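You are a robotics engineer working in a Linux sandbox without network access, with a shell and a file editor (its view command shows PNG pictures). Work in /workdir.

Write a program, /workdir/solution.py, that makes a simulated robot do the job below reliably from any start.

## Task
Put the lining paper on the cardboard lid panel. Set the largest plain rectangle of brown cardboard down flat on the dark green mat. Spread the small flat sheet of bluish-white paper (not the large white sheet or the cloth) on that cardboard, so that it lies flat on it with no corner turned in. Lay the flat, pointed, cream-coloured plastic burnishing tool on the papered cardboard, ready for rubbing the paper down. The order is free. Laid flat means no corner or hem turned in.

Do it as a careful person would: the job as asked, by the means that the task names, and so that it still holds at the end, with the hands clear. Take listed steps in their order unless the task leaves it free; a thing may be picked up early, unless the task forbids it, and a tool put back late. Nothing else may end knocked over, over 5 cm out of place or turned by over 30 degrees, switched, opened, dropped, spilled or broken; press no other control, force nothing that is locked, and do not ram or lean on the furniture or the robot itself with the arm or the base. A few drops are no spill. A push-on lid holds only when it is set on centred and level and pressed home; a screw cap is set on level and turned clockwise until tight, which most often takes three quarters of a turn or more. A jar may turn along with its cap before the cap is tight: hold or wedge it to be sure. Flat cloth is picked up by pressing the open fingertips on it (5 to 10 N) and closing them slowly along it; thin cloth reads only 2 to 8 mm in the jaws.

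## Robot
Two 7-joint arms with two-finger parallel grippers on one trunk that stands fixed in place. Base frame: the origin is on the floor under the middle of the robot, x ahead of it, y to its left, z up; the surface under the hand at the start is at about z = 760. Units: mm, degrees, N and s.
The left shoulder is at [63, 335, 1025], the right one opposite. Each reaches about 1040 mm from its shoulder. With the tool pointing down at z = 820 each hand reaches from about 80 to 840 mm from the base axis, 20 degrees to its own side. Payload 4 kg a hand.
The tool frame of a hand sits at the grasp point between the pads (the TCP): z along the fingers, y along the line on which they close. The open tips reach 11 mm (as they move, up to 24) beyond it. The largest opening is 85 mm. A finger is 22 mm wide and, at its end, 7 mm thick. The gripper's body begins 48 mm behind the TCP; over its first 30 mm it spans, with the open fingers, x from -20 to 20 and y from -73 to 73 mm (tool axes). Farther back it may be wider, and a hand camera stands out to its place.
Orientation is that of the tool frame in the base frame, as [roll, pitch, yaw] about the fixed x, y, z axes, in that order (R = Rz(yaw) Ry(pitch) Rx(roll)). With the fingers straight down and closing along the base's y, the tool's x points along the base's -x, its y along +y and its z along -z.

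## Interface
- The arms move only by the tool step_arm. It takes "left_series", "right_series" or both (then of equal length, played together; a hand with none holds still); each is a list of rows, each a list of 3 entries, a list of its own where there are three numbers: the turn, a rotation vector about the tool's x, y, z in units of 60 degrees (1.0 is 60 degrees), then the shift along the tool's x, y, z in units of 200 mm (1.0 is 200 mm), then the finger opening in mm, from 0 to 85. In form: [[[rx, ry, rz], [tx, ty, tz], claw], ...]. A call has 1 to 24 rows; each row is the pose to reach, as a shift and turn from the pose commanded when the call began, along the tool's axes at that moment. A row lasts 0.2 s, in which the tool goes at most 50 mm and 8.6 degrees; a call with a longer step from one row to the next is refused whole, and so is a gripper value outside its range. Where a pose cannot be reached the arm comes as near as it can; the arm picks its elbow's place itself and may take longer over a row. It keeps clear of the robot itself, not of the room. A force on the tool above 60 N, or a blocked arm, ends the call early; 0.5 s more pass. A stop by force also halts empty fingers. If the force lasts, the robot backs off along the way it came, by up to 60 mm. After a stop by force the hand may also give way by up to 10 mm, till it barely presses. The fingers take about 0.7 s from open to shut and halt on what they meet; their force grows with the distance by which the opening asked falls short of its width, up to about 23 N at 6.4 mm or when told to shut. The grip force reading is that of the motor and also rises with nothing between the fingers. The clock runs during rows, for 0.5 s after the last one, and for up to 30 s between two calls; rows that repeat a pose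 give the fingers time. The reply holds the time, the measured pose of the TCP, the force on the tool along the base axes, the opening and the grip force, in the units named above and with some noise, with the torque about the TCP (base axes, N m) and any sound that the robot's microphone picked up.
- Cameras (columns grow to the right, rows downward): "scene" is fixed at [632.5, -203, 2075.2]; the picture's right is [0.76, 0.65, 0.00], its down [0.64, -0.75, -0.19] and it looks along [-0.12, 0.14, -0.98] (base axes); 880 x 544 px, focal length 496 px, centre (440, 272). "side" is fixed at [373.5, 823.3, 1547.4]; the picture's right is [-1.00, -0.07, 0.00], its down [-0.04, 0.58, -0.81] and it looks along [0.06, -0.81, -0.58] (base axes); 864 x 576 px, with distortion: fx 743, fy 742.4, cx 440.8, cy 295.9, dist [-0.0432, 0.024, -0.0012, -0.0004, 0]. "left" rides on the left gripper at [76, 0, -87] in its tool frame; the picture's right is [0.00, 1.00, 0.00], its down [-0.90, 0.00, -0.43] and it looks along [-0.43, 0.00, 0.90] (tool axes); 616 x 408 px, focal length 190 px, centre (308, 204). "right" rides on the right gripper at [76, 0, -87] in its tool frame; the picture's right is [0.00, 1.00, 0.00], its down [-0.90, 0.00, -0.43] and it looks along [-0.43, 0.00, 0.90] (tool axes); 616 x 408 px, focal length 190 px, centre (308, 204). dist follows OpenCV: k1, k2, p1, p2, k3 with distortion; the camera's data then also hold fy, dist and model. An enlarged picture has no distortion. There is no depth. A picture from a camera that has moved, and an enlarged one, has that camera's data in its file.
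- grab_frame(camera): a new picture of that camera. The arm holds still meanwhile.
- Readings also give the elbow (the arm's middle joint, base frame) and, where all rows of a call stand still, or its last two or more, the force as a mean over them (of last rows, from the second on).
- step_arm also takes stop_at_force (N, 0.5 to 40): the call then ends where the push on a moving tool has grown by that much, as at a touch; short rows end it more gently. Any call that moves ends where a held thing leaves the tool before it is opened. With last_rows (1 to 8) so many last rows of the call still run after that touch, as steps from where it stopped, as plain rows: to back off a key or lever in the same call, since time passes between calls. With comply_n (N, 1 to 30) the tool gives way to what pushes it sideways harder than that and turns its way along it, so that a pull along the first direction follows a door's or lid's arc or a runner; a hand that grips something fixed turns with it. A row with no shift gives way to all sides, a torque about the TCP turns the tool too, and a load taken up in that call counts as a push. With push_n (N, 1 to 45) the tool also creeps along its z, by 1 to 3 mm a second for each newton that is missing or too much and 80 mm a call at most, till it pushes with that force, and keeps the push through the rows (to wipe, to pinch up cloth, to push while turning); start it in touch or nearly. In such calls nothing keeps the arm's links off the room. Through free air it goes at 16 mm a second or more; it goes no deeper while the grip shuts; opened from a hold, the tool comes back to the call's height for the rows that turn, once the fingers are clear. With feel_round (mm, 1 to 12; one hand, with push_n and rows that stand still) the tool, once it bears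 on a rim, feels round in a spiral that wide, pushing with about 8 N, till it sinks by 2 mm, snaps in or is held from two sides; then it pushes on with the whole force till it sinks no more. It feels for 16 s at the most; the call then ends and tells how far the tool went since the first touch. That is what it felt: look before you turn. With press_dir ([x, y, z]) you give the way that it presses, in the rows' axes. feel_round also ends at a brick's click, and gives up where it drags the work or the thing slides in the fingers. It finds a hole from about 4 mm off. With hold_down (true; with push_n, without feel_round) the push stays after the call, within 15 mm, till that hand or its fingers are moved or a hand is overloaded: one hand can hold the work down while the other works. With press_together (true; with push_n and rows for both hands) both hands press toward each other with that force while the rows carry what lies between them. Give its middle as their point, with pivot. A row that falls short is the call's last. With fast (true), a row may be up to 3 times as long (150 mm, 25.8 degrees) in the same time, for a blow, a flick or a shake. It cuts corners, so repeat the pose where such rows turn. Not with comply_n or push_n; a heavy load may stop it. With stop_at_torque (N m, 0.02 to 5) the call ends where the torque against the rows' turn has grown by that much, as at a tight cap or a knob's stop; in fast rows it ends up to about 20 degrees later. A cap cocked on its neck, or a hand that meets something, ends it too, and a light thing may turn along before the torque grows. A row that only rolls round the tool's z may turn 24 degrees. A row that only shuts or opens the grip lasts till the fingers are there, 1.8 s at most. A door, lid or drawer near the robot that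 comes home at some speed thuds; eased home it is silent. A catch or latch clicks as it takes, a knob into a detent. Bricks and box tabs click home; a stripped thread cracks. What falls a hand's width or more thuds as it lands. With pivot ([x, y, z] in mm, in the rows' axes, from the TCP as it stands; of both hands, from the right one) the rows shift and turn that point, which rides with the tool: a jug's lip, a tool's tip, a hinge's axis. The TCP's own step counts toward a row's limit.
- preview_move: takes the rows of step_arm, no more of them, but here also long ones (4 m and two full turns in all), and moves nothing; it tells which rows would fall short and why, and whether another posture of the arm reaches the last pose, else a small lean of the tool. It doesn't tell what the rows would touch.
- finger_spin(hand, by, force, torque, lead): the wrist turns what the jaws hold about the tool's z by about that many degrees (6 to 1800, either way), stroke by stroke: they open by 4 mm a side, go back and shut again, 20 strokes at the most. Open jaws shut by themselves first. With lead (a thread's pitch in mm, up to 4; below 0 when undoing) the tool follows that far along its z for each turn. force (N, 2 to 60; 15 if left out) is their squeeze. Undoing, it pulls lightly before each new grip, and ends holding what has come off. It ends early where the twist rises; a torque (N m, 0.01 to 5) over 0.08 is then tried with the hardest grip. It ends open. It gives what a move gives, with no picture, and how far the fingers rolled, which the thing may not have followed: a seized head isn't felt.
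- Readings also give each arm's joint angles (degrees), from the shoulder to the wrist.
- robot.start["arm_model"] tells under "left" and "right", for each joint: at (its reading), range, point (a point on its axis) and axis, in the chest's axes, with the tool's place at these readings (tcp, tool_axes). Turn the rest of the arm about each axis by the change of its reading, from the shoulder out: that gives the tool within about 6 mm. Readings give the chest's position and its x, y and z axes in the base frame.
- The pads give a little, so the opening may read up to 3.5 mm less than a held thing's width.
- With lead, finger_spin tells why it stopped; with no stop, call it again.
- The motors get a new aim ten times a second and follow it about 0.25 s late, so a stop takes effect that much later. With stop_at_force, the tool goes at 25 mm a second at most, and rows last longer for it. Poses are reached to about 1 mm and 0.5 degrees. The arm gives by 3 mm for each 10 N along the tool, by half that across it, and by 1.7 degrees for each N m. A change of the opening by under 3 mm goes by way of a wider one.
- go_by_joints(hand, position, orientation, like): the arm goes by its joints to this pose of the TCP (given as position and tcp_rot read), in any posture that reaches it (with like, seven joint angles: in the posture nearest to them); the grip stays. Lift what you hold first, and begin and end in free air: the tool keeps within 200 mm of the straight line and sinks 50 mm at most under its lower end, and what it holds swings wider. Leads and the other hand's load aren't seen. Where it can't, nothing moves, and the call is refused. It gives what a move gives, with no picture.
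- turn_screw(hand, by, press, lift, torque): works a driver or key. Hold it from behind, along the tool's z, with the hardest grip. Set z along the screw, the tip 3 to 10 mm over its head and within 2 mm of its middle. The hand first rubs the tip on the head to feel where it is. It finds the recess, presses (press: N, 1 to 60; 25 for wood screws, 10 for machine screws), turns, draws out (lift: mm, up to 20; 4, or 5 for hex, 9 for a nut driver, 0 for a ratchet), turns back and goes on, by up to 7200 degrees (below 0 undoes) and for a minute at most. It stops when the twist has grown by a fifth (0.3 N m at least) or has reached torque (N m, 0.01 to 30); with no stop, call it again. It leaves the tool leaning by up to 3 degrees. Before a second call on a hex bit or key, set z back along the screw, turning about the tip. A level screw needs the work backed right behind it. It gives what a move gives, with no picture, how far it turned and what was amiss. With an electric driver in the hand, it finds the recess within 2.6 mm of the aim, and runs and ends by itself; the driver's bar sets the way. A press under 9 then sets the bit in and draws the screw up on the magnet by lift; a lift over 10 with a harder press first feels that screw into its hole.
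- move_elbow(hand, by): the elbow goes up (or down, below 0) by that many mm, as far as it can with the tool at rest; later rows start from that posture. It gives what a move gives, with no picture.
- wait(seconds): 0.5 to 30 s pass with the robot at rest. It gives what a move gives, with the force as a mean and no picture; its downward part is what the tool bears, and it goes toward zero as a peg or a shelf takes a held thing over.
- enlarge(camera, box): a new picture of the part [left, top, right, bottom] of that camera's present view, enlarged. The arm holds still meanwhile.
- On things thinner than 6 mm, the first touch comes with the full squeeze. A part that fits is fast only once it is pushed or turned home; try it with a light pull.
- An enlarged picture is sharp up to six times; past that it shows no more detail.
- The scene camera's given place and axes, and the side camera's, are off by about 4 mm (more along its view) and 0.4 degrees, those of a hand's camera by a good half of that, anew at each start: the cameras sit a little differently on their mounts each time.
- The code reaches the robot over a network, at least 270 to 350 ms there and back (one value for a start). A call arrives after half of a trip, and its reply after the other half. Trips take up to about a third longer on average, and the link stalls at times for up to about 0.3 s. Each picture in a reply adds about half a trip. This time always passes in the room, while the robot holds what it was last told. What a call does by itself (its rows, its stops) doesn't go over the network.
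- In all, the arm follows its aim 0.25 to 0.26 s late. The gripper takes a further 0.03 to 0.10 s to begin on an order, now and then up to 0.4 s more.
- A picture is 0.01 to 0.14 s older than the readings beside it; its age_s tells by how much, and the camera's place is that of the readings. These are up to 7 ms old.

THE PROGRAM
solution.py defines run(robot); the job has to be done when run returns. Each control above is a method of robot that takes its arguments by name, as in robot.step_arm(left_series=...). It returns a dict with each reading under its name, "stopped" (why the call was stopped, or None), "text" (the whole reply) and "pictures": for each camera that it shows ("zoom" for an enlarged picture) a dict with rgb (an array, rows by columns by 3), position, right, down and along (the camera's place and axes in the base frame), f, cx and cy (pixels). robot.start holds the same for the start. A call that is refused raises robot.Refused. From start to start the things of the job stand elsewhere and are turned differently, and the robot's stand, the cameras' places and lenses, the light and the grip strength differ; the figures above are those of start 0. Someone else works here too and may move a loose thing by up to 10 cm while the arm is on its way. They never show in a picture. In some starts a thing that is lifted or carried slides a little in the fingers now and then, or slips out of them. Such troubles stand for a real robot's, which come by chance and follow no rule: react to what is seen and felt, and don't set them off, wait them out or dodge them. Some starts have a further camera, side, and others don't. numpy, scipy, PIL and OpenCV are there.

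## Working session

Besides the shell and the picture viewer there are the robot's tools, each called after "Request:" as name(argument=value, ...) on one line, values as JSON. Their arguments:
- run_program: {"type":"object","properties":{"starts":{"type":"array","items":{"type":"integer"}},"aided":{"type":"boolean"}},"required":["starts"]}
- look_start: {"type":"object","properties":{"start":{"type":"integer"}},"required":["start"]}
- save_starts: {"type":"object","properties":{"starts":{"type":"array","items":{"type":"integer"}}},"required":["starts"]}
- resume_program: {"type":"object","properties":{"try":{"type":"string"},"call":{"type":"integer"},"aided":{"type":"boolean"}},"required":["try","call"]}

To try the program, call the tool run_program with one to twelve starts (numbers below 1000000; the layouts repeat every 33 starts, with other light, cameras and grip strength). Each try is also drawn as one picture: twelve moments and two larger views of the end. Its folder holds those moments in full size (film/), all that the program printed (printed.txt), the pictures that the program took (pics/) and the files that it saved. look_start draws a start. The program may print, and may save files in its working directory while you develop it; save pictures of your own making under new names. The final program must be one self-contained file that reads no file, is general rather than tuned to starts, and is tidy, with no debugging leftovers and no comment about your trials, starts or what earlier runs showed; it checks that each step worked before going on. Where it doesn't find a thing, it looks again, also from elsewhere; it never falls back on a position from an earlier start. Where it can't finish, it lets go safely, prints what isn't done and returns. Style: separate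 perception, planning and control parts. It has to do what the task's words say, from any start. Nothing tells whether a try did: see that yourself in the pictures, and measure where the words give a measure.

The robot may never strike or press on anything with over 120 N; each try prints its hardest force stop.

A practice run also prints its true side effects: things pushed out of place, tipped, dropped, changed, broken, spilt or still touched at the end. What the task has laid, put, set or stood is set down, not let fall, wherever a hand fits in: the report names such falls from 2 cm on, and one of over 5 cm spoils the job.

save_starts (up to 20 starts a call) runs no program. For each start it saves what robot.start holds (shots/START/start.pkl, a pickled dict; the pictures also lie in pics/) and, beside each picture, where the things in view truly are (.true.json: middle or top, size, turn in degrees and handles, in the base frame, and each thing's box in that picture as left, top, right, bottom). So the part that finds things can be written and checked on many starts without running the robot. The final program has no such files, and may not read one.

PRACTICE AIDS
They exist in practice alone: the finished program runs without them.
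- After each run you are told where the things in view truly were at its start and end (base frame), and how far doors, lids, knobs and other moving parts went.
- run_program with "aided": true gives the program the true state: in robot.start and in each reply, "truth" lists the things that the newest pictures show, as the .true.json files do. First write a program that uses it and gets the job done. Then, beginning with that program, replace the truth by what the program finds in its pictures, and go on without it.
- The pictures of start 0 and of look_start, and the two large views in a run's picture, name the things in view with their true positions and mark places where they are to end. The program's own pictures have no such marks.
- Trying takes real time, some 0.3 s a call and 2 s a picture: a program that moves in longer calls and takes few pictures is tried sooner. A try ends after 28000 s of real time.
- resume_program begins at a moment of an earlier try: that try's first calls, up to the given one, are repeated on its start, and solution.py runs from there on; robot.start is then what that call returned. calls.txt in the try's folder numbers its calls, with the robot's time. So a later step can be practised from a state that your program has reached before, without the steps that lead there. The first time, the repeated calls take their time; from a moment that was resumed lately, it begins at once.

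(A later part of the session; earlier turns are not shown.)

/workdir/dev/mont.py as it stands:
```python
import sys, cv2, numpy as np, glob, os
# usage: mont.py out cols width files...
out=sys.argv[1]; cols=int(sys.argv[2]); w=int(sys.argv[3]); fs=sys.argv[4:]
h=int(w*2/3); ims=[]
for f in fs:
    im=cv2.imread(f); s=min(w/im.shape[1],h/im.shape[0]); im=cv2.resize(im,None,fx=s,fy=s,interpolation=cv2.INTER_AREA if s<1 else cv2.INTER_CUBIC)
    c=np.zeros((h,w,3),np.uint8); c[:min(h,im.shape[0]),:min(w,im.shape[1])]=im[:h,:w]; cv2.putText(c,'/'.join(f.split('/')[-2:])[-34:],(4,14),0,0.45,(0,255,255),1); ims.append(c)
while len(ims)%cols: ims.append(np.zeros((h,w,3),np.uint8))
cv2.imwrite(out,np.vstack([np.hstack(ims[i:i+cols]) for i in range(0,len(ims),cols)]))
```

Request:
run_program(starts=[1,2,3,4,9,20], aided=true)

```text
start 1: the program ran to its end; ended at 191 s after 97 calls; force stops 0; side effects: none; picture: runs/009_start1/film.png
truly, at the start (base frame, mm): lid panel middle [519.0, 280.0, 909.0], turned 0.0 degrees; craft mat middle [829.0, -14.0, 764.0], turned -90.0 degrees; lining paper middle [510.0, -50.0, 760.0]; lid panel top [519.0, 280.0, 911.0], turned 0.0 degrees; burnisher middle [306.0, -232.0, 764.0], turned -68.0 degrees; keepsake box lid middle [547.0, 280.0, 888.0], turned to -0.0 degrees (shut 0.0, open 110.0); keepsake box middle [551.0, 280.0, 822.0], turned -90.0 degrees; keepsake box drawer middle [533.0, 280.0, 782.0], slid to -0.0 (shut 0.0, open 95.0)
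truly, at the end (base frame, mm): lid panel middle [791.0, -58.0, 767.0], turned -91.0 degrees; craft mat middle [829.0, -14.0, 764.0], turned -90.0 degrees; lining paper middle [797.0, -58.0, 769.0]; lid panel top [791.0, -58.0, 768.0], turned -91.0 degrees; burnisher middle [799.0, -59.0, 773.0], turned -135.0 degrees; foam strip middle [664.0, 37.0, 761.0], turned 84.0 degrees; desk pad middle [857.0, -13.0, 768.0], turned -90.0 degrees; straightedge middle [746.0, -239.0, 761.0], turned 174.0 degrees; glitter lid middle [921.0, -280.0, 829.0], turned -90.0 degrees; cardboard offcut middle [699.0, -309.0, 761.0], turned -90.0 degrees; trinket box middle [921.0, -275.0, 797.0], turned -90.0 degrees; white paint cap middle [682.0, -379.0, 824.0], turned 130.0 degrees; lime paint cap middle [654.0, -377.0, 806.0], turned 140.0 degrees; paint bottle middle [682.0, -379.0, 793.0], turned 130.0 degrees; red lid middle [787.0, -394.0, 826.0], turned -90.0 degrees; paint bottle middle [654.0, -377.0, 784.0], turned 140.0 degrees
truly, parts that move: keepsake box lid turns from 0 (shut) to 110 (open) degrees: -0 at the start, -0 to -0 on the way, -0 at the end; keepsake box drawer slides from 0 (shut) to 95 (open) mm: -0 at the start, -0 to -0 on the way, 0 at the end
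name': 'burnisher', 'centre': [306.0, -232.0, 764.0], 'yaw': -68.0, 'tilt': 0, 'foot_top_z': [760.0, 769.0]}
plan 9.910240184650693 112.0 [-10.8  33.   -9.9 135.1 -35.5  25.8 147.9]
   TRUE {'name': 'burnisher', 'centre': [306.0, -232.0, 764.0], 'yaw': -68.0, 'tilt': 0, 'foot_top_z': [760.0, 769.0]}
btouch: t=166.0 p=[ 308.1 -237.5  783.5] rot=[179.7, -21.9, 112.2] F=[0.7, -0.5, -0.9] M=[-0.06, 0.0, 0.0] w=50.3 gf=0.0 q=[-50.3, 73.1, -83.3, 134.1, 69.1, 55.1, 36.3] el=[306.5, -647.1, 1154.8] stop=stopped in row 6 (right hand): the force on the tool changed by as much as was asked; the commanded pose now lies on the row's line, as far along as the tool got
bshut: t=168.6 p=[ 307.2 -238.7  786.5] rot=[179.6, -21.9, 112.2] F=[-0.2, 0.7, -0.3] M=[-0.01, 0.02, 0.0] w=23.5 gf=39.3 q=[-50.7, 72.8, -83.8, 134.2, 68.5, 55.2, 36.5] el=[302.8, -647.4, 1155.7] stop=None
blift: t=170.8 p=[ 308.7 -237.5  957.3] rot=[179.6, -21.8, 112.2] F=[-0.3, -0.4, -0.3] M=[-0.01, 0.01, 0.05] w=23.5 gf=39.5 q=[-57.6, 59.0, -109.5, 121.3, 38.7, 72.8, 45.9] el=[240.2, -638.8, 1244.9] stop=None
   TRUE {'name': 'burnisher', 'centre': [306.0, -231.0, 935.0], 'yaw': -68.0, 'tilt': 0, 'foot_top_z': [931.0, 940.0]}
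bover: t=180.1 p=[792.9 -62.  867.4] rot=[179.8, -21.9, 44.9] F=[0.3, -0.9, -0.1] M=[-0.01, -0.02, -0.02] w=23.5 gf=39.4 q=[1.3, 71.7, -62.2, 39.8, 53.7, 65.9, 9.9] el=[458.3, -328.2, 1161.6] stop=None
   TRUE {'name': 'burnisher', 'centre': [798.0, -56.0, 846.0], 'yaw': -135.0, 'tilt': 0, 'foot_top_z': [841.0, 850.0]}
bdown: t=184.4 p=[793.9 -62.5 795.8] rot=[-180.0, -22.3, 44.9] F=[-0.8, 0.7, 0.2] M=[-0.01, 0.0, 0.01] w=23.5 gf=39.6 q=[-0.2, 76.7, -61.2, 44.2, 56.7, 58.6, 7.9] el=[467.9, -338.5, 1129.6] stop=stopped in row 5 (right hand): the force on the tool changed by as much as was asked; the commanded pose now lies on the row's line, as far along as the tool got
end: t=189.5 p=[734.8 -85.7 948.6] rot=[-179.8, -22.0, 45.2] F=[-0.6, 0.6, 0.2] M=[0.01, 0.01, -0.04] w=44.7 gf=0.1 q=[-6.5, 60.8, -65.4, 54.7, 50.7, 67.2, 4.2] el=[419.5, -379.5, 1232.6] stop=None
   TRUE {'name': 'lid panel', 'centre': [791.0, -58.0, 767.0], 'yaw': -91.0, 'tilt': 0, 'foot_top_z': [765.0, 768.0]}
   TRUE {'name': 'lining paper', 'centre': [797.0, -58.0, 769.0], 'corners': [[855.0, -132.0, 769.0], [857.0, 14.0, 769.0], [739.0, 16.0, 769.0], [737.0, -130.0, 769.0]], 'top_z': 769.0}
   TRUE {'name': 'burnisher', 'centre': [799.0, -59.0, 773.0], 'yaw': -135.0, 'tilt': 0, 'foot_top_z': [769.0, 778.0]}

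start 2: the program ran to its end; ended at 194 s after 97 calls; force stops 0; side effects: none; picture: runs/009_start2/film.png
truly, at the start (base frame, mm): lid panel middle [469.0, 230.0, 909.0], turned 0.0 degrees; craft mat middle [779.0, -64.0, 764.0], turned -90.0 degrees; lining paper middle [460.0, -100.0, 760.0]; lid panel top [469.0, 230.0, 911.0], turned 0.0 degrees; burnisher middle [384.0, -280.0, 764.0], turned 15.0 degrees; keepsake box lid middle [497.0, 230.0, 888.0], turned to -0.0 degrees (shut 0.0, open 110.0)
truly, at the end (base frame, mm): lid panel middle [746.0, -107.0, 767.0], turned -91.0 degrees; craft mat middle [779.0, -64.0, 764.0], turned -90.0 degrees; lining paper middle [754.0, -108.0, 769.0]; lid panel top [746.0, -107.0, 768.0], turned -91.0 degrees; burnisher middle [754.0, -109.0, 773.0], turned -135.0 degrees; desk pad middle [807.0, -63.0, 768.0], turned -90.0 degrees; foam strip middle [614.0, -13.0, 761.0], turned 84.0 degrees; straightedge middle [696.0, -289.0, 761.0], turned 174.0 degrees; glitter lid middle [871.0, -330.0, 829.0], turned -90.0 degrees; cardboard offcut middle [649.0, -359.0, 761.0], turned -90.0 degrees; trinket box middle [871.0, -325.0, 797.0], turned -90.0 degrees; white paint cap middle [632.0, -429.0, 824.0], turned 130.0 degrees; lime paint cap middle [604.0, -427.0, 806.0], turned 140.0 degrees; red lid middle [737.0, -444.0, 826.0], turned -90.0 degrees; paint bottle middle [632.0, -429.0, 793.0], turned 130.0 degrees; paint bottle middle [604.0, -427.0, 784.0], turned 140.0 degrees
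truly, parts that move: keepsake box lid turns from 0 (shut) to 110 (open) degrees: -0 at the start, -0 to -0 on the way, -0 at the end; keepsake box drawer slides from 0 (shut) to 95 (open) mm: -0 at the start, -0 to -0 on the way, 0 at the end; punch lever turns from 0 (shut) to 26 (open) degrees: -0 at the start, -0 to -0 on the way, -0 at the end
': [384.0, -280.0, 764.0], 'yaw': 15.0, 'tilt': 0, 'foot_top_z': [760.0, 769.0]}
plan 3.5534724412822336 -165.0 [  15.7   41.9    7.9  105.9   -3.6   54.5 -171. ]
   TRUE {'name': 'burnisher', 'centre': [384.0, -280.0, 764.0], 'yaw': 15.0, 'tilt': 0, 'foot_top_z': [760.0, 769.0]}
btouch: t=165.9 p=[ 391.1 -278.3  783.5] rot=[180.0, -21.7, -164.8] F=[0.3, -0.2, 0.2] M=[0.04, -0.02, -0.02] w=50.8 gf=0.0 q=[51.8, 65.8, 73.8, 107.5, -50.5, 79.2, -121.9] el=[308.2, -32.4, 1190.9] stop=stopped in row 7 (right hand): the force on the tool changed by as much as was asked; the commanded pose now lies on the row's line, as far along as the tool got
bshut: t=168.3 p=[ 390.5 -277.9  787.4] rot=[-179.9, -22.2, -164.8] F=[-0.2, -0.4, -1.2] M=[0.02, 0.01, -0.05] w=23.4 gf=37.8 q=[51.9, 65.6, 74.0, 107.0, -49.8, 79.9, -122.4] el=[306.4, -32.1, 1193.3] stop=None
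blift: t=170.5 p=[ 390.9 -277.6  959.3] rot=[-179.9, -21.9, -164.8] F=[-0.1, 0.4, 0.3] M=[0.01, 0.04, 0.05] w=23.4 gf=37.9 q=[56.5, 50.0, 86.6, 97.0, -33.2, 96.4, -128.2] el=[251.0, -62.2, 1291.1] stop=None
   TRUE {'name': 'burnisher', 'centre': [386.0, -279.0, 935.0], 'yaw': 15.0, 'tilt': 1, 'foot_top_z': [930.0, 941.0]}
bover: t=183.2 p=[ 747.6 -112.9  864.7] rot=[-180.0, -21.9, 45.1] F=[0.2, -0.4, 0.4] M=[0.02, -0.01, 0.02] w=23.4 gf=38.0 q=[15.4, 52.5, 6.5, 61.9, -22.6, 49.2, 45.2] el=[384.2, -246.4, 1278.1] stop=None
   TRUE {'name': 'burnisher', 'centre': [751.0, -109.0, 842.0], 'yaw': -135.0, 'tilt': 1, 'foot_top_z': [837.0, 848.0]}
bdown: t=188.6 p=[ 750.4 -112.   796.8] rot=[180.0, -22.1, 45.1] F=[-0.1, 0.1, 1.0] M=[0.05, -0.07, 0.01] w=23.4 gf=38.0 q=[15.1, 57.7, 5.9, 64.2, -25.2, 42.0, 48.8] el=[404.7, -239.7, 1250.7] stop=stopped in row 8 (right hand): the force on the tool changed by as much as was asked; the commanded pose now lies on the row's line, as far along as the tool got
end: t=193.4 p=[ 691.  -130.7  946.1] rot=[-179.9, -21.9, 44.6] F=[-0.2, 0.4, -0.5] M=[-0.01, -0.02, -0.01] w=45.6 gf=0.0 q=[15.9, 39.7, 7.3, 72.0, -21.4, 51.9, 44.5] el=[321.2, -259.1, 1348.3] stop=None
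   TRUE {'name': 'lid panel', 'centre': [746.0, -107.0, 767.0], 'yaw': -91.0, 'tilt': 0, 'foot_top_z': [765.0, 768.0]}
   TRUE {'name': 'lining paper', 'centre': [754.0, -108.0, 769.0], 'corners': [[816.0, -37.0, 769.0], [698.0, -33.0, 769.0], [693.0, -179.0, 769.0], [811.0, -183.0, 769.0]], 'top_z': 769.0}
   TRUE {'name': 'burnisher', 'centre': [754.0, -109.0, 773.0], 'yaw': -135.0, 'tilt': 0, 'foot_top_z': [769.0, 778.0]}

start 3: the program ran to its end; ended at 189 s after 97 calls; force stops 0; side effects: none; picture: runs/009_start3/film.png
truly, at the start (base frame, mm): lid panel middle [519.0, 280.0, 909.0], turned 0.0 degrees; craft mat middle [829.0, -14.0, 764.0], turned -90.0 degrees; lining paper middle [510.0, -50.0, 760.0]; lid panel top [519.0, 280.0, 911.0], turned 0.0 degrees; burnisher middle [381.0, -340.0, 764.0], turned -33.0 degrees; keepsake box lid middle [547.0, 280.0, 888.0], turned to -0.0 degrees (shut 0.0, open 110.0); keepsake box middle [551.0, 280.0, 822.0], turned -90.0 degrees
truly, at the end (base frame, mm): lid panel middle [795.0, -57.0, 767.0], turned -91.0 degrees; craft mat middle [829.0, -14.0, 764.0], turned -90.0 degrees; lining paper middle [804.0, -58.0, 769.0]; lid panel top [795.0, -57.0, 768.0], turned -91.0 degrees; burnisher middle [804.0, -56.0, 773.0], turned -135.0 degrees; desk pad middle [857.0, -13.0, 768.0], turned -90.0 degrees; foam strip middle [664.0, 37.0, 761.0], turned 84.0 degrees; straightedge middle [746.0, -239.0, 761.0], turned 174.0 degrees; glitter lid middle [921.0, -280.0, 829.0], turned -90.0 degrees; cardboard offcut middle [699.0, -309.0, 761.0], turned -90.0 degrees; trinket box middle [921.0, -275.0, 797.0], turned -90.0 degrees; white paint cap middle [682.0, -379.0, 824.0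], turned 130.0 degrees; lime paint cap middle [654.0, -377.0, 806.0], turned 140.0 degrees; red lid middle [787.0, -394.0, 826.0], turned -90.0 degrees; paint bottle middle [682.0, -379.0, 793.0], turned 130.0 degrees; paint bottle middle [654.0, -377.0, 784.0], turned 140.0 degrees
truly, parts that move: keepsake box lid turns from 0 (shut) to 110 (open) degrees: -0 at the start, -0 to -0 on the way, -0 at the end; keepsake box drawer slides from 0 (shut) to 95 (open) mm: -0 at the start, -0 to -0 on the way, 0 at the end
 {'name': 'burnisher', 'centre': [381.0, -340.0, 764.0], 'yaw': -33.0, 'tilt': 0, 'foot_top_z': [760.0, 769.0]}
plan 5.742152952065344 147.0 [ -7.2  40.4   4.8 109.7 -14.1  51.6 169.3]
   TRUE {'name': 'burnisher', 'centre': [381.0, -340.0, 764.0], 'yaw': -33.0, 'tilt': 0, 'foot_top_z': [760.0, 769.0]}
btouch: t=161.8 p=[ 386.8 -344.4  783.6] rot=[-180.0, -21.8, 146.9] F=[-0.4, -0.4, 0.8] M=[-0.02, -0.03, -0.01] w=49.9 gf=0.1 q=[-52.3, 80.6, -86.2, 108.0, 60.3, 84.7, 94.1] el=[305.8, -663.8, 1099.8] stop=stopped in row 6 (right hand): the force on the tool changed by as much as was asked; the commanded pose now lies on the row's line, as far along as the tool got
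bshut: t=164.3 p=[ 386.1 -343.8  787.5] rot=[-179.5, -22.0, 146.7] F=[0.1, -1.3, -0.2] M=[0.02, 0.0, 0.02] w=23.7 gf=19.7 q=[-51.9, 80.1, -86.3, 107.7, 59.6, 85.1, 94.0] el=[307.4, -659.7, 1103.6] stop=None
blift: t=166.6 p=[ 385.4 -343.8  957.1] rot=[-179.5, -22.0, 146.7] F=[0.6, 0.6, 0.4] M=[0.01, -0.01, 0.0] w=23.7 gf=20.0 q=[-53.0, 65.0, -99.7, 97.7, 41.8, 98.7, 96.0] el=[277.1, -640.4, 1208.8] stop=None
   TRUE {'name': 'burnisher', 'centre': [379.0, -340.0, 934.0], 'yaw': -33.0, 'tilt': 0, 'foot_top_z': [929.0, 938.0]}
bover: t=176.7 p=[799.5 -64.5 866.3] rot=[179.6, -22.0, 45.3] F=[0.1, 0.1, -0.1] M=[-0.03, 0.0, 0.03] w=23.7 gf=19.5 q=[2.8, 70.4, -54.1, 37.8, 45.2, 64.3, 13.7] el=[453.5, -317.4, 1169.6] stop=None
   TRUE {'name': 'burnisher', 'centre': [804.0, -59.0, 843.0], 'yaw': -135.0, 'tilt': 1, 'foot_top_z': [839.0, 848.0]}
bdown: t=181.1 p=[799.5 -61.4 796.6] rot=[-179.8, -22.0, 44.7] F=[0.1, 0.5, -0.6] M=[0.04, -0.04, 0.03] w=23.7 gf=20.2 q=[2.4, 74.7, -51.6, 41.2, 45.6, 57.2, 12.4] el=[465.5, -322.4, 1140.8] stop=stopped in row 7 (right hand): the force on the tool changed by as much as was asked; the commanded pose now lies on the row's line, as far along as the tool got
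end: t=187.7 p=[740.4 -79.4 945.8] rot=[-180.0, -22.1, 45.2] F=[0.1, -0.1, 0.1] M=[-0.01, 0.0, 0.01] w=45.5 gf=0.1 q=[-3.4, 58.2, -55.3, 53.2, 41.4, 63.9, 8.1] el=[413.9, -356.3, 1253.3] stop=None
   TRUE {'name': 'lid panel', 'centre': [795.0, -57.0, 767.0], 'yaw': -91.0, 'tilt': 0, 'foot_top_z': [765.0, 768.0]}
   TRUE {'name': 'lining paper', 'centre': [804.0, -58.0, 769.0], 'corners': [[866.0, 13.0, 769.0], [748.0, 18.0, 769.0], [742.0, -128.0, 769.0], [859.0, -133.0, 769.0]], 'top_z': 769.0}
   TRUE {'name': 'burnisher', 'centre': [804.0, -56.0, 773.0], 'yaw': -135.0, 'tilt': 0, 'foot_top_z': [769.0, 778.0]}

start 4: the program ran to its end; ended at 201 s after 97 calls; force stops 0; side effects: none; picture: runs/009_start4/film.png
truly, at the start (base frame, mm): lid panel middle [519.0, 230.0, 909.0], turned 0.0 degrees; craft mat middle [829.0, -64.0, 764.0], turned -90.0 degrees; lining paper middle [510.0, -100.0, 760.0]; lid panel top [519.0, 230.0, 911.0], turned 0.0 degrees; burnisher middle [416.0, -385.0, 764.0], turned -146.0 degrees; keepsake box lid middle [547.0, 230.0, 888.0], turned to -0.0 degrees (shut 0.0, open 110.0); keepsake box middle [551.0, 230.0, 822.0], turned -90.0 degrees; keepsake box drawer middle [533.0, 230.0, 782.0], slid to -0.0 (shut 0.0, open 95.0)
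truly, at the end (base frame, mm): lid panel middle [797.0, -107.0, 767.0], turned -91.0 degrees; craft mat middle [829.0, -64.0, 764.0], turned -90.0 degrees; lining paper middle [805.0, -110.0, 769.0]; lid panel top [797.0, -107.0, 768.0], turned -91.0 degrees; burnisher middle [806.0, -112.0, 773.0], turned 45.0 degrees; desk pad middle [857.0, -63.0, 768.0], turned -90.0 degrees; foam strip middle [664.0, -13.0, 761.0], turned 84.0 degrees; straightedge middle [746.0, -289.0, 761.0], turned 174.0 degrees; glitter lid middle [921.0, -330.0, 829.0], turned -90.0 degrees; cardboard offcut middle [699.0, -359.0, 761.0], turned -90.0 degrees; trinket box middle [921.0, -325.0, 797.0], turned -90.0 degrees; white paint cap middle [682.0, -429.0, 824.0], turned 130.0 degrees; lime paint cap middle [654.0, -427.0, 806.0], turned 140.0 degrees; red lid middle [787.0, -444.0, 826.0], turned -90.0 degrees; paint bottle middle [682.0, -429.0, 793.0], turned 130.0 degrees; paint bottle middle [654.0, -427.0, 784.0], turned 140.0 degrees
truly, parts that move: keepsake box lid turns from 0 (shut) to 110 (open) degrees: -0 at the start, -0 to -0 on the way, -0 at the end; keepsake box drawer slides from 0 (shut) to 95 (open) mm: -0 at the start, -0 to -0 on the way, 0 at the end; punch lever turns from 0 (shut) to 26 (open) degrees: -0 at the start, -0 to -0 on the way, -0 at the end
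e': [416.0, -385.0, 764.0], 'yaw': -146.0, 'tilt': 0, 'foot_top_z': [760.0, 769.0]}
plan 24.511989373400763 -146.0 [   9.2   42.6   11.5  104.5    5.7   51.9 -149.7]
   TRUE {'name': 'burnisher', 'centre': [416.0, -385.0, 764.0], 'yaw': -146.0, 'tilt': 0, 'foot_top_z': [760.0, 769.0]}
btouch: t=172.6 p=[ 421.  -381.   783.5] rot=[-180.0, -21.9, -146.0] F=[-0.7, -0.7, 0.1] M=[0.01, 0.0, -0.02] w=49.6 gf=0.2 q=[42.4, 65.9, 73.2, 105.8, -46.5, 70.2, -98.3] el=[352.4, -77.9, 1190.4] stop=stopped in row 7 (right hand): the force on the tool changed by as much as was asked; the commanded pose now lies on the row's line, as far along as the tool got
bshut: t=175.2 p=[ 421.  -380.9  787.2] rot=[-179.9, -21.9, -146.0] F=[-0.4, -0.4, 0.3] M=[0.0, -0.05, 0.01] w=23.4 gf=44.8 q=[42.5, 65.5, 73.5, 105.8, -46.1, 70.4, -98.4] el=[349.3, -75.5, 1195.5] stop=None
blift: t=177.6 p=[ 422.4 -382.   956.7] rot=[-180.0, -21.9, -146.0] F=[0.6, 0.1, -0.1] M=[0.02, 0.02, 0.0] w=23.4 gf=44.7 q=[46.4, 51.0, 86.2, 95.6, -29.8, 87.8, -102.1] el=[298.0, -97.6, 1285.2] stop=None
   TRUE {'name': 'burnisher', 'centre': [417.0, -385.0, 934.0], 'yaw': -146.0, 'tilt': 0, 'foot_top_z': [929.0, 938.0]}
bover: t=189.8 p=[ 798.9 -114.4  864.6] rot=[-179.9, -21.7, 44.9] F=[0.3, -0.6, -0.3] M=[-0.03, -0.01, 0.0] w=23.4 gf=44.7 q=[15.9, 60.8, 13.7, 44.2, -27.9, 59.8, 44.7] el=[413.3, -237.3, 1229.2] stop=None
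   TRUE {'name': 'burnisher', 'centre': [802.0, -109.0, 842.0], 'yaw': 45.0, 'tilt': 0, 'foot_top_z': [837.0, 847.0]}
bdown: t=194.8 p=[ 801.9 -115.2  796.4] rot=[-179.8, -22.1, 44.9] F=[0.7, -0.2, 1.0] M=[-0.02, 0.05, -0.04] w=23.4 gf=44.8 q=[15.1, 65.1, 11.4, 47.5, -28.8, 52.1, 47.8] el=[431.4, -233.5, 1201.7] stop=stopped in row 7 (right hand): the force on the tool changed by as much as was asked; the commanded pose now lies on the row's line, as far along as the tool got
end: t=200.2 p=[ 741.7 -136.3  948.1] rot=[179.8, -22.1, 45.0] F=[0.1, 0.6, 1.3] M=[-0.05, 0.02, -0.01] w=45.4 gf=0.0 q=[15.7, 46.5, 11.9, 58.5, -24.9, 59.3, 45.9] el=[354.9, -252.9, 1315.3] stop=None
   TRUE {'name': 'lid panel', 'centre': [797.0, -107.0, 767.0], 'yaw': -91.0, 'tilt': 0, 'foot_top_z': [765.0, 768.0]}
   TRUE {'name': 'lining paper', 'centre': [805.0, -110.0, 769.0], 'corners': [[862.0, -185.0, 769.0], [865.0, -39.0, 769.0], [747.0, -36.0, 769.0], [744.0, -182.0, 769.0]], 'top_z': 769.0}
   TRUE {'name': 'burnisher', 'centre': [806.0, -112.0, 773.0], 'yaw': 45.0, 'tilt': 0, 'foot_top_z': [769.0, 778.0]}

start 9: the program ran to its end; ended at 197 s after 97 calls; force stops 0; side effects: none; picture: runs/009_start9/film.png
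truly, at the start (base frame, mm): lid panel middle [469.0, 180.0, 909.0], turned 0.0 degrees; craft mat middle [779.0, -114.0, 764.0], turned -90.0 degrees; lining paper middle [460.0, -150.0, 760.0]; lid panel top [469.0, 180.0, 911.0], turned 0.0 degrees; burnisher middle [341.0, -305.0, 764.0], turned -162.0 degrees; keepsake box lid middle [497.0, 180.0, 888.0], turned to -0.0 degrees (shut 0.0, open 110.0); keepsake box middle [501.0, 180.0, 822.0], turned -90.0 degrees; keepsake box drawer middle [483.0, 180.0, 782.0], slid to -0.0 (shut 0.0, open 95.0)
truly, at the end (base frame, mm): lid panel middle [744.0, -160.0, 767.0], turned -91.0 degrees; craft mat middle [779.0, -114.0, 764.0], turned -90.0 degrees; lining paper middle [751.0, -164.0, 769.0]; lid panel top [744.0, -160.0, 768.0], turned -91.0 degrees; burnisher middle [750.0, -163.0, 773.0], turned 45.0 degrees; foam strip middle [614.0, -63.0, 761.0], turned 84.0 degrees; desk pad middle [807.0, -113.0, 768.0], turned -90.0 degrees; straightedge middle [696.0, -339.0, 761.0], turned 174.0 degrees; glitter lid middle [871.0, -380.0, 829.0], turned -90.0 degrees; cardboard offcut middle [649.0, -409.0, 761.0], turned -90.0 degrees; trinket box middle [871.0, -375.0, 797.0], turned -90.0 degrees; white paint cap middle [632.0, -479.0, 824.0], turned 130.0 degrees; lime paint cap middle [604.0, -477.0, 806.0], turned 140.0 degrees; paint bottle middle [632.0, -479.0, 793.0], turned 130.0 degrees; red lid middle [737.0, -494.0, 826.0], turned -90.0 degrees; paint bottle middle [604.0, -477.0, 784.0], turned 140.0 degrees
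truly, parts that move: keepsake box lid turns from 0 (shut) to 110 (open) degrees: -0 at the start, -0 to -0 on the way, -0 at the end; keepsake box drawer slides from 0 (shut) to 95 (open) mm: -0 at the start, -0 to -0 on the way, 0 at the end; punch lever turns from 0 (shut) to 26 (open) degrees: -0 at the start, -0 to -0 on the way, -0 at the end
tre': [341.0, -305.0, 764.0], 'yaw': -162.0, 'tilt': 0, 'foot_top_z': [760.0, 769.0]}
plan 6.610386438258028 -162.0 [  14.9   38.5    8.7  115.2   -1.8   48.2 -167.6]
   TRUE {'name': 'burnisher', 'centre': [341.0, -305.0, 764.0], 'yaw': -162.0, 'tilt': 0, 'foot_top_z': [760.0, 769.0]}
btouch: t=169.8 p=[ 347.1 -302.5  783.6] rot=[-179.8, -21.9, -161.7] F=[0.4, 0.0, 0.1] M=[-0.02, 0.03, -0.01] w=50.5 gf=0.1 q=[51.5, 59.4, 69.3, 116.8, -46.1, 68.4, -117.9] el=[296.1, -50.4, 1234.4] stop=stopped in row 7 (right hand): the force on the tool changed by as much as was asked; the commanded pose now lies on the row's line, as far along as the tool got
bshut: t=172.2 p=[ 347.9 -302.6  786.6] rot=[-179.8, -21.8, -161.7] F=[0.3, 0.8, 0.6] M=[0.04, -0.02, -0.02] w=23.3 gf=27.2 q=[51.6, 59.1, 69.6, 116.6, -45.7, 68.7, -118.1] el=[291.1, -52.3, 1234.0] stop=None
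blift: t=174.4 p=[ 348.9 -303.1  956.9] rot=[-179.8, -21.8, -161.7] F=[-0.4, 0.5, -0.7] M=[-0.03, 0.02, 0.04] w=23.3 gf=27.3 q=[59.9, 42.8, 85.2, 106.0, -26.4, 87.7, -126.7] el=[216.3, -84.0, 1331.5] stop=None
   TRUE {'name': 'burnisher', 'centre': [343.0, -305.0, 934.0], 'yaw': -162.0, 'tilt': 0, 'foot_top_z': [930.0, 939.0]}
bover: t=186.2 p=[ 747.  -167.7  864.8] rot=[-179.9, -22.0, 44.9] F=[0.5, 1.7, 0.2] M=[-0.07, -0.04, -0.02] w=23.3 gf=26.5 q=[10.8, 51.1, 7.3, 64.9, -25.5, 49.1, 52.1] el=[384.1, -275.6, 1288.3] stop=None
   TRUE {'name': 'burnisher', 'centre': [751.0, -164.0, 842.0], 'yaw': 45.0, 'tilt': 0, 'foot_top_z': [837.0, 847.0]}
bdown: t=190.7 p=[ 746.5 -167.7  795.8] rot=[-179.8, -22.0, 44.9] F=[0.1, 1.1, -0.3] M=[0.02, 0.03, 0.01] w=23.3 gf=27.2 q=[9.6, 56.2, 4.7, 68.0, -26.6, 41.2, 55.2] el=[405.3, -275.5, 1256.6] stop=stopped in row 6 (right hand): the force on the tool changed by as much as was asked; the commanded pose now lies on the row's line, as far along as the tool got
end: t=196.0 p=[ 684.9 -188.7  948.3] rot=[-179.9, -22.0, 44.9] F=[-0.5, 0.3, 0.2] M=[-0.02, 0.01, 0.0] w=45.1 gf=0.0 q=[9.4, 37.6, 5.9, 75.6, -22.6, 51.9, 51.4] el=[315.1, -291.9, 1357.4] stop=None
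   TRUE {'name': 'lid panel', 'centre': [744.0, -160.0, 767.0], 'yaw': -91.0, 'tilt': 0, 'foot_top_z': [765.0, 768.0]}
   TRUE {'name': 'lining paper', 'centre': [751.0, -164.0, 769.0], 'corners': [[813.0, -94.0, 769.0], [695.0, -88.0, 769.0], [688.0, -234.0, 769.0], [806.0, -239.0, 769.0]], 'top_z': 769.0}
   TRUE {'name': 'burnisher', 'centre': [750.0, -163.0, 773.0], 'yaw': 45.0, 'tilt': 0, 'foot_top_z': [769.0, 778.0]}

start 20: the program ran to its end; ended at 189 s after 97 calls; force stops 0; side effects: none; picture: runs/009_start20/film.png
truly, at the start (base frame, mm): lid panel middle [569.0, 230.0, 909.0], turned 0.0 degrees; craft mat middle [879.0, -64.0, 764.0], turned -90.0 degrees; lining paper middle [560.0, -100.0, 760.0]; lid panel top [569.0, 230.0, 911.0], turned 0.0 degrees; burnisher middle [499.0, -376.0, 764.0], turned 79.0 degrees; keepsake box lid middle [597.0, 230.0, 888.0], turned to -0.0 degrees (shut 0.0, open 110.0); keepsake box middle [601.0, 230.0, 822.0], turned -90.0 degrees; keepsake box drawer middle [583.0, 230.0, 782.0], slid to -0.0 (shut 0.0, open 95.0)
truly, at the end (base frame, mm): lid panel middle [846.0, -107.0, 767.0], turned -92.0 degrees; craft mat middle [879.0, -64.0, 764.0], turned -90.0 degrees; lining paper middle [853.0, -109.0, 769.0]; lid panel top [846.0, -107.0, 768.0], turned -92.0 degrees; burnisher middle [850.0, -112.0, 773.0], turned -135.0 degrees; foam strip middle [714.0, -13.0, 761.0], turned 84.0 degrees; desk pad middle [907.0, -63.0, 768.0], turned -90.0 degrees; straightedge middle [796.0, -289.0, 761.0], turned 174.0 degrees; glitter lid middle [971.0, -330.0, 829.0], turned -90.0 degrees; cardboard offcut middle [749.0, -359.0, 761.0], turned -90.0 degrees; trinket box middle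 [971.0, -325.0, 797.0], turned -90.0 degrees; white paint cap middle [732.0, -429.0, 824.0], turned 130.0 degrees; lime paint cap middle [704.0, -427.0, 806.0], turned 140.0 degrees; red lid middle [837.0, -444.0, 826.0], turned -90.0 degrees; paint bottle middle [732.0, -429.0, 793.0], turned 130.0 degrees; paint bottle middle [704.0, -427.0, 784.0], turned 140.0 degrees
truly, parts that move: keepsake box lid turns from 0 (shut) to 110 (open) degrees: -0 at the start, -0 to -0 on the way, -0 at the end; keepsake box drawer slides from 0 (shut) to 95 (open) mm: -0 at the start, -0 to -0 on the way, 0 at the end
r', 'centre': [499.0, -376.0, 764.0], 'yaw': 79.0, 'tilt': 0, 'foot_top_z': [760.0, 769.0]}
plan 41.833731548713494 -101.0 [  17.6   43.6   13.2  102.2   17.1   43.4 -121.8]
   TRUE {'name': 'burnisher', 'centre': [499.0, -376.0, 764.0], 'yaw': 79.0, 'tilt': 0, 'foot_top_z': [760.0, 769.0]}
btouch: t=162.1 p=[ 500.5 -370.1  783.6] rot=[-179.8, -22.0, -101.0] F=[0.5, -0.6, 0.5] M=[0.03, 0.03, 0.04] w=49.6 gf=0.0 q=[40.7, 53.8, 52.2, 103.4, -26.0, 45.2, -82.8] el=[324.8, -113.8, 1270.6] stop=stopped in row 6 (right hand): the force on the tool changed by as much as was asked; the commanded pose now lies on the row's line, as far along as the tool got
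bshut: t=164.6 p=[ 500.3 -370.8  787.6] rot=[-179.8, -21.9, -101.0] F=[0.5, 0.9, 2.8] M=[0.01, 0.0, 0.02] w=23.0 gf=25.6 q=[40.8, 53.3, 52.5, 103.4, -25.7, 45.5, -82.7] el=[325.0, -112.3, 1272.7] stop=None
blift: t=166.9 p=[ 499.9 -369.9  955.6] rot=[-179.9, -21.9, -101.0] F=[-0.3, -0.8, -0.8] M=[-0.01, -0.01, 0.0] w=23.0 gf=26.0 q=[47.0, 38.7, 63.6, 93.7, -13.2, 67.2, -85.2] el=[248.5, -139.3, 1349.6] stop=None
   TRUE {'name': 'burnisher', 'centre': [499.0, -375.0, 932.0], 'yaw': 79.0, 'tilt': 0, 'foot_top_z': [927.0, 937.0]}
bover: t=178.6 p=[ 848.9 -112.3  862.9] rot=[-179.8, -21.8, 45.0] F=[1.2, -0.1, -0.9] M=[0.0, -0.01, 0.01] w=23.0 gf=25.6 q=[11.5, 75.3, 9.4, 11.0, -22.0, 76.2, 36.4] el=[461.9, -251.9, 1132.5] stop=None
   TRUE {'name': 'burnisher', 'centre': [852.0, -108.0, 841.0], 'yaw': -135.0, 'tilt': 0, 'foot_top_z': [836.0, 845.0]}
bdown: t=182.9 p=[ 848.  -115.5  796.7] rot=[180.0, -22.0, 45.1] F=[-1.2, 0.4, 0.7] M=[0.0, 0.0, 0.0] w=23.0 gf=25.1 q=[11.9, 75.4, 8.1, 23.2, -22.1, 64.4, 40.6] el=[460.5, -249.1, 1130.1] stop=stopped in row 7 (right hand): the force on the tool changed by as much as was asked; the commanded pose now lies on the row's line, as far along as the tool got
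end: t=188.3 p=[ 785.7 -134.1  950.6] rot=[179.9, -22.0, 45.1] F=[-0.1, 0.6, 0.3] M=[-0.02, -0.01, 0.0] w=45.2 gf=0.0 q=[12.2, 54.0, 7.0, 42.3, -20.1, 66.8, 41.3] el=[394.8, -261.5, 1270.6] stop=None
   TRUE {'name': 'lid panel', 'centre': [846.0, -107.0, 767.0], 'yaw': -92.0, 'tilt': 0, 'foot_top_z': [765.0, 768.0]}
   TRUE {'name': 'lining paper', 'centre': [853.0, -109.0, 769.0], 'corners': [[915.0, -39.0, 769.0], [797.0, -34.0, 769.0], [792.0, -180.0, 769.0], [909.0, -185.0, 769.0]], 'top_z': 769.0}
   TRUE {'name': 'burnisher', 'centre': [850.0, -112.0, 773.0], 'yaw': -135.0, 'tilt': 0, 'foot_top_z': [769.0, 778.0]}
```

```bash
cd /workdir; ls runs/009_start2/ | tr '\n' ' '; python3 dev/mont.py dev/m.png 4 480 $(ls runs/009_start2/x*.png | grep -v -E "x(05|08|12|13|14|15|16|21|24)")
```

```text
calls.txt film film.png pics printed.txt solution.py x01_panel0.png x02_mat0.png x03_panel1.png x04_panel1.png x05_carried.png x06_carried.png x07_panel2.png x08_panel2.png x09_paper.png x10_edge.png x11_side.png x12_under.png x13_lifted.png x14_over.png x15_laid.png x16_laid.png x17_ramp.png x18_paper2.png x19_paper2.png x20_paper2.png x21_burn.png x22_burn2.png x23_bheld.png x24_bover.png x25_end.png x26_end.png 
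```

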